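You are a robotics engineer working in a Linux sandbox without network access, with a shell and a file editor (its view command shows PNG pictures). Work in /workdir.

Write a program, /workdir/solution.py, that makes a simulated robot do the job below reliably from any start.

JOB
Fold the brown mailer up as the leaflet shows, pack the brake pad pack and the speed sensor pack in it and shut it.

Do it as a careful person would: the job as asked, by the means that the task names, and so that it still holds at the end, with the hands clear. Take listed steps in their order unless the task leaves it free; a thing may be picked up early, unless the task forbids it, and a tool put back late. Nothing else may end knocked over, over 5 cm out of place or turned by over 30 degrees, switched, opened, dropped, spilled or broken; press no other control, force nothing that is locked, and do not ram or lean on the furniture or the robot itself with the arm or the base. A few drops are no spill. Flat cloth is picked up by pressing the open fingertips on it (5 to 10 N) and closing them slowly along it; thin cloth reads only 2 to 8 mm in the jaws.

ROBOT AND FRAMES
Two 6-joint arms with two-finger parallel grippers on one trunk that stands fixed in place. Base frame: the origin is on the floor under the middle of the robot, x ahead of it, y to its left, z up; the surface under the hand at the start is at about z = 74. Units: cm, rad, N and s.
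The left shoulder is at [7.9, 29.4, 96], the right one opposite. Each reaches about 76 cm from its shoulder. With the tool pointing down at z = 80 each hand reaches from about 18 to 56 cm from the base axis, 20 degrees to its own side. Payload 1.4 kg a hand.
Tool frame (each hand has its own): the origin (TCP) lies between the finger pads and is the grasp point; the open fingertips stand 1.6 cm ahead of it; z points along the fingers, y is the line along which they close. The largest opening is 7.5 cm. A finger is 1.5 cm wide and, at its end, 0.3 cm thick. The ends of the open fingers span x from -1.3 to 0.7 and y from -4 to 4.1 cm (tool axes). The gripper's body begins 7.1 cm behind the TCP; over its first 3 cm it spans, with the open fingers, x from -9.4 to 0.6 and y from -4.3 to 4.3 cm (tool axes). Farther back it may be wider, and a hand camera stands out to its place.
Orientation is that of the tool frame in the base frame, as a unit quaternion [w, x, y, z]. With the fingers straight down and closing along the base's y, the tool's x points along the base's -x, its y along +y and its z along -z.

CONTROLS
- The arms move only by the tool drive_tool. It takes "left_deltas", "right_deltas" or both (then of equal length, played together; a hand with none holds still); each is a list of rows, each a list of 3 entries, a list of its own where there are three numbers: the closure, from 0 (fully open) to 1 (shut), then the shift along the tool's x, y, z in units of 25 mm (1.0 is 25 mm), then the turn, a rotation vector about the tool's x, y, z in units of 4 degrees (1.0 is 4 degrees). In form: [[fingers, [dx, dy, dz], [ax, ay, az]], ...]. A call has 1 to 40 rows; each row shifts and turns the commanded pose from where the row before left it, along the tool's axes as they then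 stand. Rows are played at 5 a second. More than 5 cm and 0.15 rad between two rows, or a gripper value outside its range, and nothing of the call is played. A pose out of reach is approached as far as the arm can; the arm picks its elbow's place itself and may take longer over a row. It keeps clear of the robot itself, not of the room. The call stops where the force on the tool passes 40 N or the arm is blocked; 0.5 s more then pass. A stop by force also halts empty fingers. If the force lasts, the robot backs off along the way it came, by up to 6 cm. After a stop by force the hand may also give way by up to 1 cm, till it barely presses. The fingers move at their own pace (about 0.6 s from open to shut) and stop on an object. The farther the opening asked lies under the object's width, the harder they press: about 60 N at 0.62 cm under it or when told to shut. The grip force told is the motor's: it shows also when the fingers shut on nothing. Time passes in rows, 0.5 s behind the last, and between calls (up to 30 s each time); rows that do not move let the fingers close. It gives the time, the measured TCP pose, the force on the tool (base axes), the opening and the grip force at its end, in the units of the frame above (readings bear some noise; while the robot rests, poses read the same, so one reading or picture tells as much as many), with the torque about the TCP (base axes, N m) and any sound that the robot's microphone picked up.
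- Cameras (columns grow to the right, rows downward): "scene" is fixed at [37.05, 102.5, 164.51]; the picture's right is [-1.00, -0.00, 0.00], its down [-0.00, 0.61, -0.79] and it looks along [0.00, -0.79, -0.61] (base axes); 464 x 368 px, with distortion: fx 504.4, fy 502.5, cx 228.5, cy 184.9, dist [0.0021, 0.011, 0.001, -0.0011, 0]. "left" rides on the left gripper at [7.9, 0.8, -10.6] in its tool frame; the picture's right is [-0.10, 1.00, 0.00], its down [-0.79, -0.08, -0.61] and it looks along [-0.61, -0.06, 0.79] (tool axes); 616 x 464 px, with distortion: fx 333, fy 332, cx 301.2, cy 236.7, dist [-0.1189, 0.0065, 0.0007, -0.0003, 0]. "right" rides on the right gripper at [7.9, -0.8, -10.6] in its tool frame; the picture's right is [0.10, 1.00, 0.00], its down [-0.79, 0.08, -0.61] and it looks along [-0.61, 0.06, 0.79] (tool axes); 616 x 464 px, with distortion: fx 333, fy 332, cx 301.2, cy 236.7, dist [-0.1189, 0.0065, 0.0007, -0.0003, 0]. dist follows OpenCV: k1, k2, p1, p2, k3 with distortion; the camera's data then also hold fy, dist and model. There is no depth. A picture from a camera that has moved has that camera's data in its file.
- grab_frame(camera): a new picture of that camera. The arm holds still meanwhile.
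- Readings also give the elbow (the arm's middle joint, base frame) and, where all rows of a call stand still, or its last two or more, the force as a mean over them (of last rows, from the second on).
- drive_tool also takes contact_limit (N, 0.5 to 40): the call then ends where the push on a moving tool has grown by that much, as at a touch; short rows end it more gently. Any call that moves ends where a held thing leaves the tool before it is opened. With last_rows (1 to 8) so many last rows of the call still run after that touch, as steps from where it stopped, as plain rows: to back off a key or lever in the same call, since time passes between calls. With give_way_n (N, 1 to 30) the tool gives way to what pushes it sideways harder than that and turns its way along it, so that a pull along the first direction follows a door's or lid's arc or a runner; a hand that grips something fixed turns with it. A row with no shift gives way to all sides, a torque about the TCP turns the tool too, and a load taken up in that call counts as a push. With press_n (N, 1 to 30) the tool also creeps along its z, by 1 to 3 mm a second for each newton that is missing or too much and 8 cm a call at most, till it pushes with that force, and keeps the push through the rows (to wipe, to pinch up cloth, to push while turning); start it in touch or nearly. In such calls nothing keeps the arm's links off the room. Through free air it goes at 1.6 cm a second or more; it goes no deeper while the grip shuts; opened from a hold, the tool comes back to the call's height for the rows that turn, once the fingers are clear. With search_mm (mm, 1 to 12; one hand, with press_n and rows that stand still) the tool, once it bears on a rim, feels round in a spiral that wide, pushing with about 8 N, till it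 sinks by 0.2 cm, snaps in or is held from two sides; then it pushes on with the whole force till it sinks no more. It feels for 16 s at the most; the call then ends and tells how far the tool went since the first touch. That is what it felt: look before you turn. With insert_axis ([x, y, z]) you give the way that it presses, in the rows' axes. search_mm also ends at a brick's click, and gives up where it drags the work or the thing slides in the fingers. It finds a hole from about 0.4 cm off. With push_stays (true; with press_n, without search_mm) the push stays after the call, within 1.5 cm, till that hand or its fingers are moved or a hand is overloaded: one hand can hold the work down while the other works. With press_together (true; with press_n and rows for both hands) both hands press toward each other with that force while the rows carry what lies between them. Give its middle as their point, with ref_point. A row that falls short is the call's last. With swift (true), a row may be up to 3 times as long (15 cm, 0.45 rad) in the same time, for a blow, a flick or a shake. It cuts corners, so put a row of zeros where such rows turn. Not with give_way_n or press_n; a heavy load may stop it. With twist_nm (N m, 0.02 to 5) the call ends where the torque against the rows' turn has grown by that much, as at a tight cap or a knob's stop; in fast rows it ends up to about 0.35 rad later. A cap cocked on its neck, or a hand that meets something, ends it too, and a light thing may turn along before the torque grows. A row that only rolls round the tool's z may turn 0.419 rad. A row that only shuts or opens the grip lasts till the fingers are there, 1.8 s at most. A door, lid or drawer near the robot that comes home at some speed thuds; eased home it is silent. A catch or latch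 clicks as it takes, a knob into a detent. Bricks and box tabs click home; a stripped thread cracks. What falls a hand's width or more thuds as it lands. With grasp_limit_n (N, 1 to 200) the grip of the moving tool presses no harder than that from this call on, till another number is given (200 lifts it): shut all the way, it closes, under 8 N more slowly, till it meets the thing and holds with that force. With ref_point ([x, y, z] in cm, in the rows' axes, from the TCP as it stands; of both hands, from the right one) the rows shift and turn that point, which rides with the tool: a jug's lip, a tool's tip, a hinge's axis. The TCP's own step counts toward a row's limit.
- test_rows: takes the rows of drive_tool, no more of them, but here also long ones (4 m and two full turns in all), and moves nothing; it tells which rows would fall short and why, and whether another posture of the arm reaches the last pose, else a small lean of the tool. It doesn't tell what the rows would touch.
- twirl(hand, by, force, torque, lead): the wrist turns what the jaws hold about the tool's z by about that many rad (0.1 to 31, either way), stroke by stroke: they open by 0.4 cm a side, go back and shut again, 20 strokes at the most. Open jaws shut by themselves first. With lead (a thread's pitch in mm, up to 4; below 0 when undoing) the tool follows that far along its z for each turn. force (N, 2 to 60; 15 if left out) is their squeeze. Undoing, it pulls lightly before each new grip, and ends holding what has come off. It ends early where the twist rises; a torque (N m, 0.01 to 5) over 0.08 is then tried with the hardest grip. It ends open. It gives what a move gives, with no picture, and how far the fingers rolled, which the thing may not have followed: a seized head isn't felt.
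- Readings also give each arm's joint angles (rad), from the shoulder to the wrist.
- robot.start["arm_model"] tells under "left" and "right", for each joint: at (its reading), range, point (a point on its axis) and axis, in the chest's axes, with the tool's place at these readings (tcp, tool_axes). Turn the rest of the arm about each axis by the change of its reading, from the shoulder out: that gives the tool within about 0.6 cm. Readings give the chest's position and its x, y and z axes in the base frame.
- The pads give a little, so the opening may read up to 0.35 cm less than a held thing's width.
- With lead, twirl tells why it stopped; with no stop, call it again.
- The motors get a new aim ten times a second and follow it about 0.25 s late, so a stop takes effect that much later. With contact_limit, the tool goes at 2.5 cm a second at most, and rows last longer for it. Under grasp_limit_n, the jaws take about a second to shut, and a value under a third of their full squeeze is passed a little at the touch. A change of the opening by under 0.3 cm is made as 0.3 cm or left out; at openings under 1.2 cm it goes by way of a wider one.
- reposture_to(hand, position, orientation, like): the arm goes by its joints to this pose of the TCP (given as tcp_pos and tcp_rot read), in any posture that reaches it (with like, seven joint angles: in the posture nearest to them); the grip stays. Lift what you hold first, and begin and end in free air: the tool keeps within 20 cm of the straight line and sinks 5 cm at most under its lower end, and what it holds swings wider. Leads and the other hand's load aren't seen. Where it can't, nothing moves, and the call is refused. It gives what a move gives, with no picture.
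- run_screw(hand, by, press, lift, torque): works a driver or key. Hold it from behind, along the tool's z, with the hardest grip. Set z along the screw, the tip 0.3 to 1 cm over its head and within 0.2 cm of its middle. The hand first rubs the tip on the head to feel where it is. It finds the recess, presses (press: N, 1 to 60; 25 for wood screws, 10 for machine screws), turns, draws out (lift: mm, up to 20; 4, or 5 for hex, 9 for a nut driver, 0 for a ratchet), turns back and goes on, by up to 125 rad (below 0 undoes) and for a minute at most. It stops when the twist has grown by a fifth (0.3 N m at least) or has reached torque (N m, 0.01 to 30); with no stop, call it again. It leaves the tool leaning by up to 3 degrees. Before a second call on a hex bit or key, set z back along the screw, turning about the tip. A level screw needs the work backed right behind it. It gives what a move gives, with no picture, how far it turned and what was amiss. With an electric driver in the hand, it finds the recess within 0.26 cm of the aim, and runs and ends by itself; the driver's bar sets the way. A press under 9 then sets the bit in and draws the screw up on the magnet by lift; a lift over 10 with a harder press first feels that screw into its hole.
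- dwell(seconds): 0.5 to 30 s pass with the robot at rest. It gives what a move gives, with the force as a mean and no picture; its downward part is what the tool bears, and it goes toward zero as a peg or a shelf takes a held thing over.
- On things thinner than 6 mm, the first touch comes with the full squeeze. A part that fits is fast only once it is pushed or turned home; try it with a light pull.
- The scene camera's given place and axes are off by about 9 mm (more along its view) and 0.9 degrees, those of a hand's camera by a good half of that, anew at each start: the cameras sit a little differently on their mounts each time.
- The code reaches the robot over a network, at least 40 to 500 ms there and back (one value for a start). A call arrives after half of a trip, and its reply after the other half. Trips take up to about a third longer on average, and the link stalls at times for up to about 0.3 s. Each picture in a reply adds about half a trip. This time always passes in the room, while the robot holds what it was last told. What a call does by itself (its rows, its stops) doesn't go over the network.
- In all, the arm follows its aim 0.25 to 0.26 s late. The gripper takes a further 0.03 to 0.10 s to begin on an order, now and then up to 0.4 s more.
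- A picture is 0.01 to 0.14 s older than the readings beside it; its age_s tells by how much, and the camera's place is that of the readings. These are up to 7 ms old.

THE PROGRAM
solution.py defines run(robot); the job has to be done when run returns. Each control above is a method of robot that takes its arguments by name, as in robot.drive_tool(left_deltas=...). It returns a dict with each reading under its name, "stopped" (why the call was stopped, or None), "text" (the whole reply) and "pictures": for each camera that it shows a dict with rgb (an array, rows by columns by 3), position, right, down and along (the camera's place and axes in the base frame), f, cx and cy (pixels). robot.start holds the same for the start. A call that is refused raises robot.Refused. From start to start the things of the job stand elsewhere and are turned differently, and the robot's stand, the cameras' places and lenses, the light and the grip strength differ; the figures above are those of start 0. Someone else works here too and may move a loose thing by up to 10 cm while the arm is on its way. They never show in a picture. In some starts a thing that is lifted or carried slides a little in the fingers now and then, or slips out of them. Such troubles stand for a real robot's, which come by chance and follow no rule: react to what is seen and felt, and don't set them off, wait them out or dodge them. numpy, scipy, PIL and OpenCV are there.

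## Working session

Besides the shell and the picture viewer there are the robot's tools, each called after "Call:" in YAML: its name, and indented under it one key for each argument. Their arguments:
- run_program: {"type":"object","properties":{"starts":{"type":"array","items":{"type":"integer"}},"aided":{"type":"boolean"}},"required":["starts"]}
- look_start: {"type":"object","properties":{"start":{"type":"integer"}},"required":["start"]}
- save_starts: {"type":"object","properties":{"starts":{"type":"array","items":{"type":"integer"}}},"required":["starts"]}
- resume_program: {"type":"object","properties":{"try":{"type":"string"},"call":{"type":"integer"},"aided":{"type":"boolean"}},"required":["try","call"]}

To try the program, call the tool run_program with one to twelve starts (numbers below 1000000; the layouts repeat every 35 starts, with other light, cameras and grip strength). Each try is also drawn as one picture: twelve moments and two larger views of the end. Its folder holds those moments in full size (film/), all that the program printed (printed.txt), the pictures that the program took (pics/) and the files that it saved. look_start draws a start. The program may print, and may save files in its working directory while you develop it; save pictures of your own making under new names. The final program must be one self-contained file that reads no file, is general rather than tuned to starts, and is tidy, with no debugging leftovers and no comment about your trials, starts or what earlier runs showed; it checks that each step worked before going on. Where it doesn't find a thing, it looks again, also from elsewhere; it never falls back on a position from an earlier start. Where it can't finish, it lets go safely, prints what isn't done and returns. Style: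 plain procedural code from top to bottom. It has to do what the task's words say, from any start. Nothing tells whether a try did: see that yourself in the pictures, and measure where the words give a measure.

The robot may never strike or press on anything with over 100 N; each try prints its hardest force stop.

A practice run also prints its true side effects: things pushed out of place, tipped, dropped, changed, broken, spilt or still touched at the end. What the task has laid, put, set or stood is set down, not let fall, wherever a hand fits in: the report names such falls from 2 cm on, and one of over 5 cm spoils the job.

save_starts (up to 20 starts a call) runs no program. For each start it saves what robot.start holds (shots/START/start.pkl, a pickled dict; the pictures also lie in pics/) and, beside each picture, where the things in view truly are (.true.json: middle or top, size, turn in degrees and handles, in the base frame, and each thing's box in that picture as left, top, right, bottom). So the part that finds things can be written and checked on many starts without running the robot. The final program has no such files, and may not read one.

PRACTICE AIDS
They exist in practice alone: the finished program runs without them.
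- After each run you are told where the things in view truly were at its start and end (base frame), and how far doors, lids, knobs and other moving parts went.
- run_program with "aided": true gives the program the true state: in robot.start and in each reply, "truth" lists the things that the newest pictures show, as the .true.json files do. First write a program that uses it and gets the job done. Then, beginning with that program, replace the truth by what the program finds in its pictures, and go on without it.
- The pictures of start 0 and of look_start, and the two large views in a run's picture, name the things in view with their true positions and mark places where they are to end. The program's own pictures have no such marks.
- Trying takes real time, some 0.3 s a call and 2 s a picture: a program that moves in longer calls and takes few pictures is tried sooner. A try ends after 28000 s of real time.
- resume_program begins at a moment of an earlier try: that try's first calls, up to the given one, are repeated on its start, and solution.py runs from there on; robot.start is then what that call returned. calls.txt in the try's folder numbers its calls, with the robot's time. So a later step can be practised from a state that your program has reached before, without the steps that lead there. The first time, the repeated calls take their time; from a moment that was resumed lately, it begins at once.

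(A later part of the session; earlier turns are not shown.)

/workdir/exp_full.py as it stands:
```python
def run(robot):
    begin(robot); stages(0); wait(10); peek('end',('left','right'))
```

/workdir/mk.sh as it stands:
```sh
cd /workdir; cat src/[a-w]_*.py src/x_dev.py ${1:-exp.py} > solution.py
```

```bash
cd /workdir && cat src/a_arm.py
```

```text
"""Folds a mailer from its flat blank, lays two packs in it and shuts it.

The mailer is a model of hinged panels. Its pose and its crease angles are fitted to the hand cameras' pictures,
together with the arms' own errors. A step is a way of fingertip stops in the mailer's frame (origin in the middle
of the base, y toward the lid); the hands stand so that they keep clear, and the step is repeated until the pictures
show that it is done. Lengths are in cm, forces in N, creases and headings in degrees, joints in rad.
"""

import re

import cv2
import numpy as np
from scipy.optimize import least_squares
from scipy.spatial.transform import Rotation

TABLE = 74.0
HANDS = ("left", "right")
SIDE = {"left": 1, "right": -1}
OTHER = {"left": "right", "right": "left"}
DOWN = np.diag([-1.0, 1.0, -1.0])
TIP = 1.6
JAW = 7.5
BACKLASH = np.array([3.2, 1.5, 0.5, 3.3, 3.3, 4.5]) * 1e-3
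DRAG_UP = np.array([6.0, 23.0, 13.0, 22.0, 19.0, 19.0]) * 1e-3
DRAG_DOWN = np.array([6.0, 29.0, 20.0, 24.0, 20.0, 19.0]) * 1e-3
STIFFNESS = np.array([80.0, 80.0, 80.0, 10.0, 10.0, 10.0])
# An arm's errors: joint offsets, camera shift and turn, sag of four joints, shoulder shift and turn.
ERROR_MEAN = np.r_[np.zeros(12), 0.008, 0.009, 0.011, -0.005, 0, 0, 0, 0, -0.008, 0]
ERROR_SPREAD = np.r_[0.012, 0.02, 0.02, 0.035, 0.035, 0.04, [0.5] * 3, [0.008] * 3, [0.006] * 4, 0.6, 0.4, 0.25, [0.006] * 3]

S = {}


class Hitch(Exception):
    """A step could not be done this time."""


# ---------------------------------------------------------------- geometry

def turn(axis, degrees):
    return Rotation.from_euler(axis, degrees, degrees=True).as_matrix()


def spin(vector):
    return cv2.Rodrigues(np.asarray(vector, float))[0]


def unspin(R):
    return Rotation.from_matrix(R).as_rotvec()


def unit(v):
    v = np.asarray(v, float)
    return v / np.linalg.norm(v)


def frame(z, x):
    z = unit(z)
    x = unit(np.asarray(x, float) - z * np.dot(x, z))
    return np.c_[x, np.cross(z, x), z]


def wrap(degrees):
    return (degrees + 180.0) % 360.0 - 180.0


# ---------------------------------------------------------------- the arms

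def about(axis, angle):
    """The turn about one of the three axes, for any number of angles."""
    R = np.zeros(np.shape(angle) + (3, 3))
    a, b = (axis + 1) % 3, (axis + 2) % 3
    R[..., axis, axis] = 1
    R[..., a, a] = R[..., b, b] = np.cos(angle)
    R[..., b, a] = np.sin(angle)
    R[..., a, b] = -R[..., b, a]
    return R


def links(hand, q):
    """The shoulder, the elbow, the forearm's end and the wrist, for any number of postures."""
    slopes = np.stack([0 * q[..., 0] + np.pi / 2, q[..., 1], q[..., 1] + q[..., 2] - 0.2402, q[..., 1:4].sum(-1)])
    lengths = np.array([2, 26.4, 25.22, 7.4]).reshape((4,) + (1,) * (q.ndim - 1))
    out, up = np.cumsum(lengths * np.sin(slopes), 0), np.cumsum(lengths * np.cos(slopes), 0)
    return np.stack([6 + out * np.cos(q[..., 0]), 30 * SIDE[hand] + out * np.sin(q[..., 0]), 96 + up], -1)


def forward(hand, q):
    """The TCP's pose at the given joint angles, as the robot reckons it."""
    R = about(2, q[..., 0]) @ about(1, q[..., 1:4].sum(-1) - np.pi) @ about(0, q[..., 4]) @ about(2, q[..., 5]) @ DOWN
    return links(hand, q)[3] + 16.63 * R[..., 2] + 4.4 * R[..., 0], R


def inverse(hand, p, R):
    """The joint angles for poses, and the room that is left to the nearest limit (below 0: out of reach)."""
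    w = p - 16.63 * R[..., 2] - 4.4 * R[..., 0] - [6, 30 * SIDE[hand], 96]
    yaw = np.arctan2(w[..., 1], w[..., 0])
    M = about(2, -yaw) @ R @ DOWN
    pitch, roll = np.arctan2(M[..., 0, 2], M[..., 2, 2]), np.arctan2(M[..., 1, 0], M[..., 1, 1])
    lean = -np.arcsin(np.clip(M[..., 1, 2], -1, 1))
    out, up = np.hypot(w[..., 0], w[..., 1]) - 2 + 7.4 * np.sin(pitch), w[..., 2] + 7.4 * np.cos(pitch)
    span = np.hypot(out, up)
    bend = np.arccos(np.clip((span ** 2 - 26.4 ** 2 - 25.22 ** 2) / (2 * 26.4 * 25.22), -1, 1))
    shoulder = np.arctan2(out, up) - np.arctan2(25.22 * np.sin(bend), 26.4 + 25.22 * np.cos(bend))
    elbow = bend + 0.2402
    q = np.stack([yaw, shoulder, elbow, pitch - shoulder - elbow + np.pi, lean, roll], -1)
    return q, np.min([(51.62 - span) / 10, 1.536 - abs(q[..., 3]), 1.536 - abs(lean), 2.06 - abs(roll), 3.05 - elbow], 0)


def loads(q):
    """How much of the arm's own weight each joint bears; about 1 is much."""
    q = q.T
    pitch = q[1] + q[2] + q[3] - np.pi
    wrist = -np.sin(pitch) * (7.4 + 5.6 * np.cos(q[4]))
    elbow = wrist + 50.4 * np.sin(q[1] + q[2] - 0.2402)
    shoulder = elbow + 92.4 * np.sin(q[1])
    return np.array([0 * pitch, shoulder / 100, elbow / 50, wrist / 10, np.sin(q[4]) * np.cos(pitch), 0 * pitch]).T


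def deflection(q, errors):
    """How far the links stand from what the motors read: offsets, and sag under their own weight."""
    return errors[:6] + np.r_[0, errors[12:16], 0] * loads(q)


def drag(q, way):
    """How far each motor has to lead its joint for that to move some way. The shoulder's friction grows with its load."""
    return np.where(way > 0, DRAG_UP, DRAG_DOWN) * [1, 0.25 + 0.83 * abs(loads(q)[1]), 1, 1, 1, 1]


def true_pose(hand, q, lag=0.0, errors=None):
    errors = S[hand]["errors"] if errors is None else errors
    p, R = forward(hand, q + deflection(q, errors) - BACKLASH * lag)
    foot, lean = np.array([6, 30 * SIDE[hand], 92.0]), spin(errors[19:22])
    return foot + lean @ (p - foot) + errors[16:19], lean @ R


def joints_for(hand, p, R):
    """The motor angles that truly bring the TCP to any number of poses, and the room left to the limits."""
    errors = S[hand]["errors"]
    foot, lean = np.array([6, 30 * SIDE[hand], 92.0]), spin(errors[19:22])
    q, room = inverse(hand, foot + (p - errors[16:19] - foot) @ lean, lean.T @ R)
    q = q - deflection(q - deflection(q, errors), errors)
    return q, np.minimum(room, ([1.536, 1.536, 2.06] - abs(q[..., 3:])).min(-1))


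def effort(hand, q, force):
    """How far the motors have to aim beyond any number of postures for the fingertips to push with a force and a torque."""
    if not np.any(force):
        return 0 * q
    (p, R), (moved, turned) = forward(hand, q[..., None, :]), forward(hand, q[..., None, :] + 1e-5 * np.eye(6))
    twist = (turned @ np.swapaxes(R, -1, -2))[..., [2, 0, 1], [1, 2, 0]]
    return ((moved - p + TIP * (turned - R)[..., 2]) @ force[:3] / 100 + twist @ force[3:]) / 1e-5 / STIFFNESS


def listen(reply):
    S["clicks"] += str(reply.get("heard")).count("click")
    return reply


def take_readings(reply):
    S["reply"] = listen(reply)
    for hand in HANDS:
        arm, j, side = S[hand], reply[hand + "_joint angles"], SIDE[hand]
        arm["q"] = np.array([-side * j[0], j[1], j[3], j[4], side * (j[5] - np.pi / 2), side * j[6]])
        arm["opening"], arm["squeeze"] = reply[hand + "_opening"], reply[hand + "_finger_force"]
        arm.setdefault("aim", arm["q"].copy())
        arm.setdefault("asked", arm["opening"])
        pull = arm["aim"] - arm["q"] - effort(hand, arm["q"], arm["force"])
        arm["lag"] = np.clip(pull / drag(arm["q"], pull), -1, 1)


def set_up(robot):
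    S.clear()
    S.update(robot=robot, box=np.array([200.0, 0, 0]), home=np.array([43.0, 0, -90]), folds=dict(FLAT), packs={}, clicks=0, fixed={}, attempt=0,
             inside=np.full(GRID.shape[:2], 99.0), apart=np.full(GRID.shape[:2], 99.0),
             spread=np.diag(np.r_[np.zeros(FOLDS.stop), ERROR_SPREAD, ERROR_SPREAD] ** 2))
    for hand in HANDS:
        S[hand] = {"errors": ERROR_MEAN.copy(), "force": np.zeros(6), "load": 0.0, "whites": [], "outmost": 2.0, "bumps": []}
    take_readings(robot.start)


def pose_of(hand):
    """Where the fingertips truly are, and the tool's axes."""
    p, R = true_pose(hand, S[hand]["q"], S[hand]["lag"])
    return p + TIP * R[:, 2], R


def rows_for(aims):
    """For each hand, the rows that take it through its list of (motor aim, opening), and the aims before and after each row."""
    count = max(len(steps) for steps in aims.values())
    steps = {hand: [(S[hand]["aim"], None)] + list(s) + [s[-1]] * (count - len(s)) for hand, s in aims.items()}
    rows, ends = {hand: [] for hand in aims}, {hand: [s[0]] for hand, s in steps.items()}
    for k in range(count):
        parts = 1
        for hand, s in steps.items():
            (p0, R0), (p1, R1) = forward(hand, s[k][0]), forward(hand, s[k + 1][0])
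            parts = max(parts, int(max(np.linalg.norm(p1 - p0) / 4.6, np.linalg.norm(unspin(R0.T @ R1)) / 0.14)) + 1)
        for hand, s in steps.items():
            between, closure = np.linspace(s[k][0], s[k + 1][0], parts + 1), float(np.clip(1 - s[k + 1][1] / JAW, 0, 1))
            for q0, q1 in zip(between[:-1], between[1:]):
                (p0, R0), (p1, R1) = forward(hand, q0), forward(hand, q1)
                rows[hand].append([closure, (R0.T @ (p1 - p0) / 2.5).tolist(), (np.degrees(unspin(R0.T @ R1)) / 4).tolist()])
                ends[hand].append((q1, s[k + 1][1]))
    return rows, ends


def hemmed_in(hand):
    """Whether an arm has so little room on its own side that it has to stay in front of the chest."""
    return S[hand]["outmost"] < -0.3


def widest_swing(hand):
    return min([S[hand]["outmost"]] + [SIDE[hand] * bump[0] - 0.05 for bump in S[hand]["bumps"]])


def room_outside(hand, q):
    """How far any number of postures are from the leaves on an arm's outer side, and from where it has bumped into something."""
    swing = SIDE[hand] * q[..., 0]
    room = S[hand]["outmost"] + 0.08 - swing
    for bump in S[hand]["bumps"]:
        room = np.minimum(room, np.maximum(SIDE[hand] * bump[0] - 0.01 - swing, np.abs(q[..., 1] - bump[1] - 0.03) - 0.15))
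    return room


def note_bump(hand, reason):
    """Notes the posture of an arm that something holds up on its outer side."""
    arm, side = S[hand], SIDE[hand]
    swing, lead = side * arm["q"][0], side * (arm["aim"][0] - arm["q"][0])
    held_up = hand + " hand): the arm was blocked" in reason if reason else lead > 0.035
    if hand + " hand)" in reason and swing > 0 and pose_of(hand)[0][2] > TABLE + 15:
        arm["bumps"].append(arm["q"][:2] - [0.3 * side * (lead < 0), 0])
        dev_note("knock", hand, arm["q"] * 100)
    elif held_up and ("upper arm on something outside" in reason or hemmed_in(hand) and swing > arm["outmost"] - 0.12 and not arm["force"].any()):
        arm["bumps"].append(arm["q"][:2])
        dev_note("bump", hand, arm["q"] * 100)


def gone_slack(hand):
    """Whether a hand that ought to be pushing hard feels nothing: then the robot has dropped the aims without a word."""
    lead = np.linalg.norm(forward(hand, S[hand]["aim"])[0] - forward(hand, S[hand]["q"])[0])
    return lead > 6 and np.linalg.norm(S["reply"][hand + "_wrist_force"]) < 0.4 * lead


def take_stop(reason, moving):
    """A stop takes the load off both hands; after a harmless one, a hand that was holding the work takes it up again."""
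    # A light pinch reads as a lost thing, and a hard push together with the joints' friction as an overload.
    pushing_hard = [hand + " hand): the force" for hand in HANDS if np.linalg.norm(S[hand]["force"][:3]) > 14.5]
    S["harmless"] = any(why in reason for why in ["left the tool", "blocked"] + pushing_hard)
    holding = {hand: [(q, S[hand]["asked"]) for q in np.linspace(S[hand]["q"], S[hand]["aim"], 6)[1:]]
               for hand in HANDS if S["harmless"] and hand not in moving and S[hand]["force"].any()}
    for hand in HANDS:
        S[hand].update(aim=S[hand]["q"].copy(), force=S[hand]["force"] * (hand in holding))
    if holding and not play(holding):
        S["harmless"] = False


def play(aims):
    """Plays, for each hand named, a list of (motor aim, opening). Says whether all of it was played."""
    rows, ends = rows_for(aims)
    total = len(next(iter(rows.values())))
    for first in range(0, total, 40):
        reply = S["robot"].drive_tool(**{hand + "_deltas": rows[hand][first:first + 40] for hand in rows})
        short = re.search(r"as far as the arm can: row (\d+).*?short by ([\d.]+) cm", reply["text"])
        played = first + int(short[1]) if short else min(first + 40, total)
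        for hand in rows:
            (before, _), (aim, asked) = ends[hand][played - 1:played + 1]
            missed = min(float(short[2]) / (2.5 * np.linalg.norm(rows[hand][played - 1][1]) + 0.01), 1) if short else 0
            S[hand].update(aim=aim + missed * (before - aim), asked=asked)
        take_readings(reply)
        dev_reply(reply)
        for hand in rows:
            note_bump(hand, reply["stopped"] or "")
        if reply["stopped"] or any(map(gone_slack, HANDS)):
            dev_slack(reply)
            take_stop(reply["stopped"] or "blocked", rows)
            return False
        if short:
            S["harmless"] = False
            for hand in rows:
                S[hand]["force"] = np.zeros(6)
            return False
    return True


def within_limits(q, margin=0.0):
    return np.clip(q, np.add([-2.5, -1.5, 0.27, -1.53, -1.53, -2.05], margin), np.subtract([2.5, 2.05, 3.04, 1.53, 1.53, 2.05], margin))


def against_friction(hand, route):
    """For a route of (posture, opening, force), motor aims that lead each joint by its friction and its load."""
    arm = S[hand]
    lag, before, aims = arm["lag"], arm["q"], []
    for q, opening, force in route:
        lag = np.clip(lag + (q - before) / 0.003, -1, 1)
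        # An arm that stays too far behind its aim counts as blocked.
        force = force * 13 / max(13, np.linalg.norm(forward(hand, q + effort(hand, q, force))[0] - forward(hand, q)[0]))
        before, arm["force"] = q, force
        lead = lag * (drag(q, lag) + BACKLASH) + effort(hand, q, force)
        aims.append((within_limits(q + lead), opening))
    return aims


def stop(tip, R=np.eye(3), opening=0.0, force=(0, 0, 0), step=1.5, exact=0.0, **more):
    """A point on a hand's way: step is its pace there in cm a row, exact how near it has to come."""
    return dict(tip=np.asarray(tip, float), R=R, opening=opening, force=np.r_[force, 0, 0, 0.0][:6], step=step, exact=exact, **more)


def route_through(hand, way):
    route, last = [], stop(*pose_of(hand), opening=S[hand]["asked"], force=S[hand]["force"])
    for goal in way:
        swing = unspin(last["R"].T @ goal["R"])
        rows = max(np.linalg.norm(goal["tip"] - last["tip"]) / goal["step"], np.linalg.norm(swing) / min(0.13, 0.1 * goal["step"]),
                   np.linalg.norm(goal["force"] - last["force"]) / 3, abs(goal["opening"] - last["opening"]) / goal["step"] / 1.5)
        rows = goal.get("rows", int(rows) + 1)
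        for t in np.arange(1, rows + 1) / rows:
            tip, opening, force = [last[key] + (goal[key] - last[key]) * t for key in ("tip", "opening", "force")]
            R = last["R"] @ spin(swing * t)
            q, room = joints_for(hand, tip - TIP * R[:, 2], R)
            if room < -0.1:
                raise Hitch("a pose is out of the %s arm's reach" % hand)
            route.append((q, opening, force))
        last = goal
    return route


def move(hand, way):
    """Takes the fingertips along a way of stops. Says whether nothing stopped them."""
    first = 0
    for k, goal in enumerate(way):
        if goal["exact"] or goal.get("pause") or S.get('verbose',0)>1 or k == len(way) - 1:
            for _ in range(3):
                aims = against_friction(hand, route_through(hand, way[first:k + 1]))
                if play({hand: aims + aims[-1:] * int(goal.get("pause", 0) / 0.2)}):
                    break
                first += int(np.argmin([np.linalg.norm(pose_of(hand)[0] - s["tip"]) for s in way[first:k + 1]]))
                if not S["harmless"] or np.linalg.norm(pose_of(hand)[0] - way[first]["tip"]) > 3:
                    return False
            if goal["exact"]:
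                settle(hand, goal)
            dev_stop(hand, goal)
            if np.linalg.norm(pose_of(hand)[0] - goal["tip"]) > goal.get("near", 99):
                return False
            first = k + 1
    return True


def settle(hand, goal, tries=4):
    """Corrects each joint by what it still misses."""
    arm = S[hand]
    wanted = joints_for(hand, goal["tip"] - TIP * goal["R"][:, 2], goal["R"])[0]
    for _ in range(tries):
        if not goal["exact"] < np.linalg.norm(pose_of(hand)[0] - goal["tip"]) < goal.get("mend", 1.2):
            break
        miss = wanted - (arm["q"] - BACKLASH * arm["lag"])
        lead = np.copysign(drag(arm["q"], miss), miss)
        rest = arm["q"] + effort(hand, arm["q"], arm["force"])
        aim = np.where((arm["aim"] - rest) / lead > 0.4, arm["aim"] + miss, rest + miss + 0.8 * lead)
        aim = np.where(np.abs(miss) > [0.0012, 0.0015, 0.0015, 0.003, 0.004, 0.01], aim, arm["aim"])
        if not play({hand: [(within_limits(aim), arm["asked"])]}):
            break


def jaws(hand, opening, rows=2):
    play({hand: [(S[hand]["aim"], opening)] * rows})


def wait(seconds):
    take_readings(S["robot"].dwell(seconds=seconds))
```

```bash
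cd /workdir && sh mk.sh exp_full.py && python3 -c "import ast;ast.parse(open('solution.py').read())"
```

```text
(no output)
```

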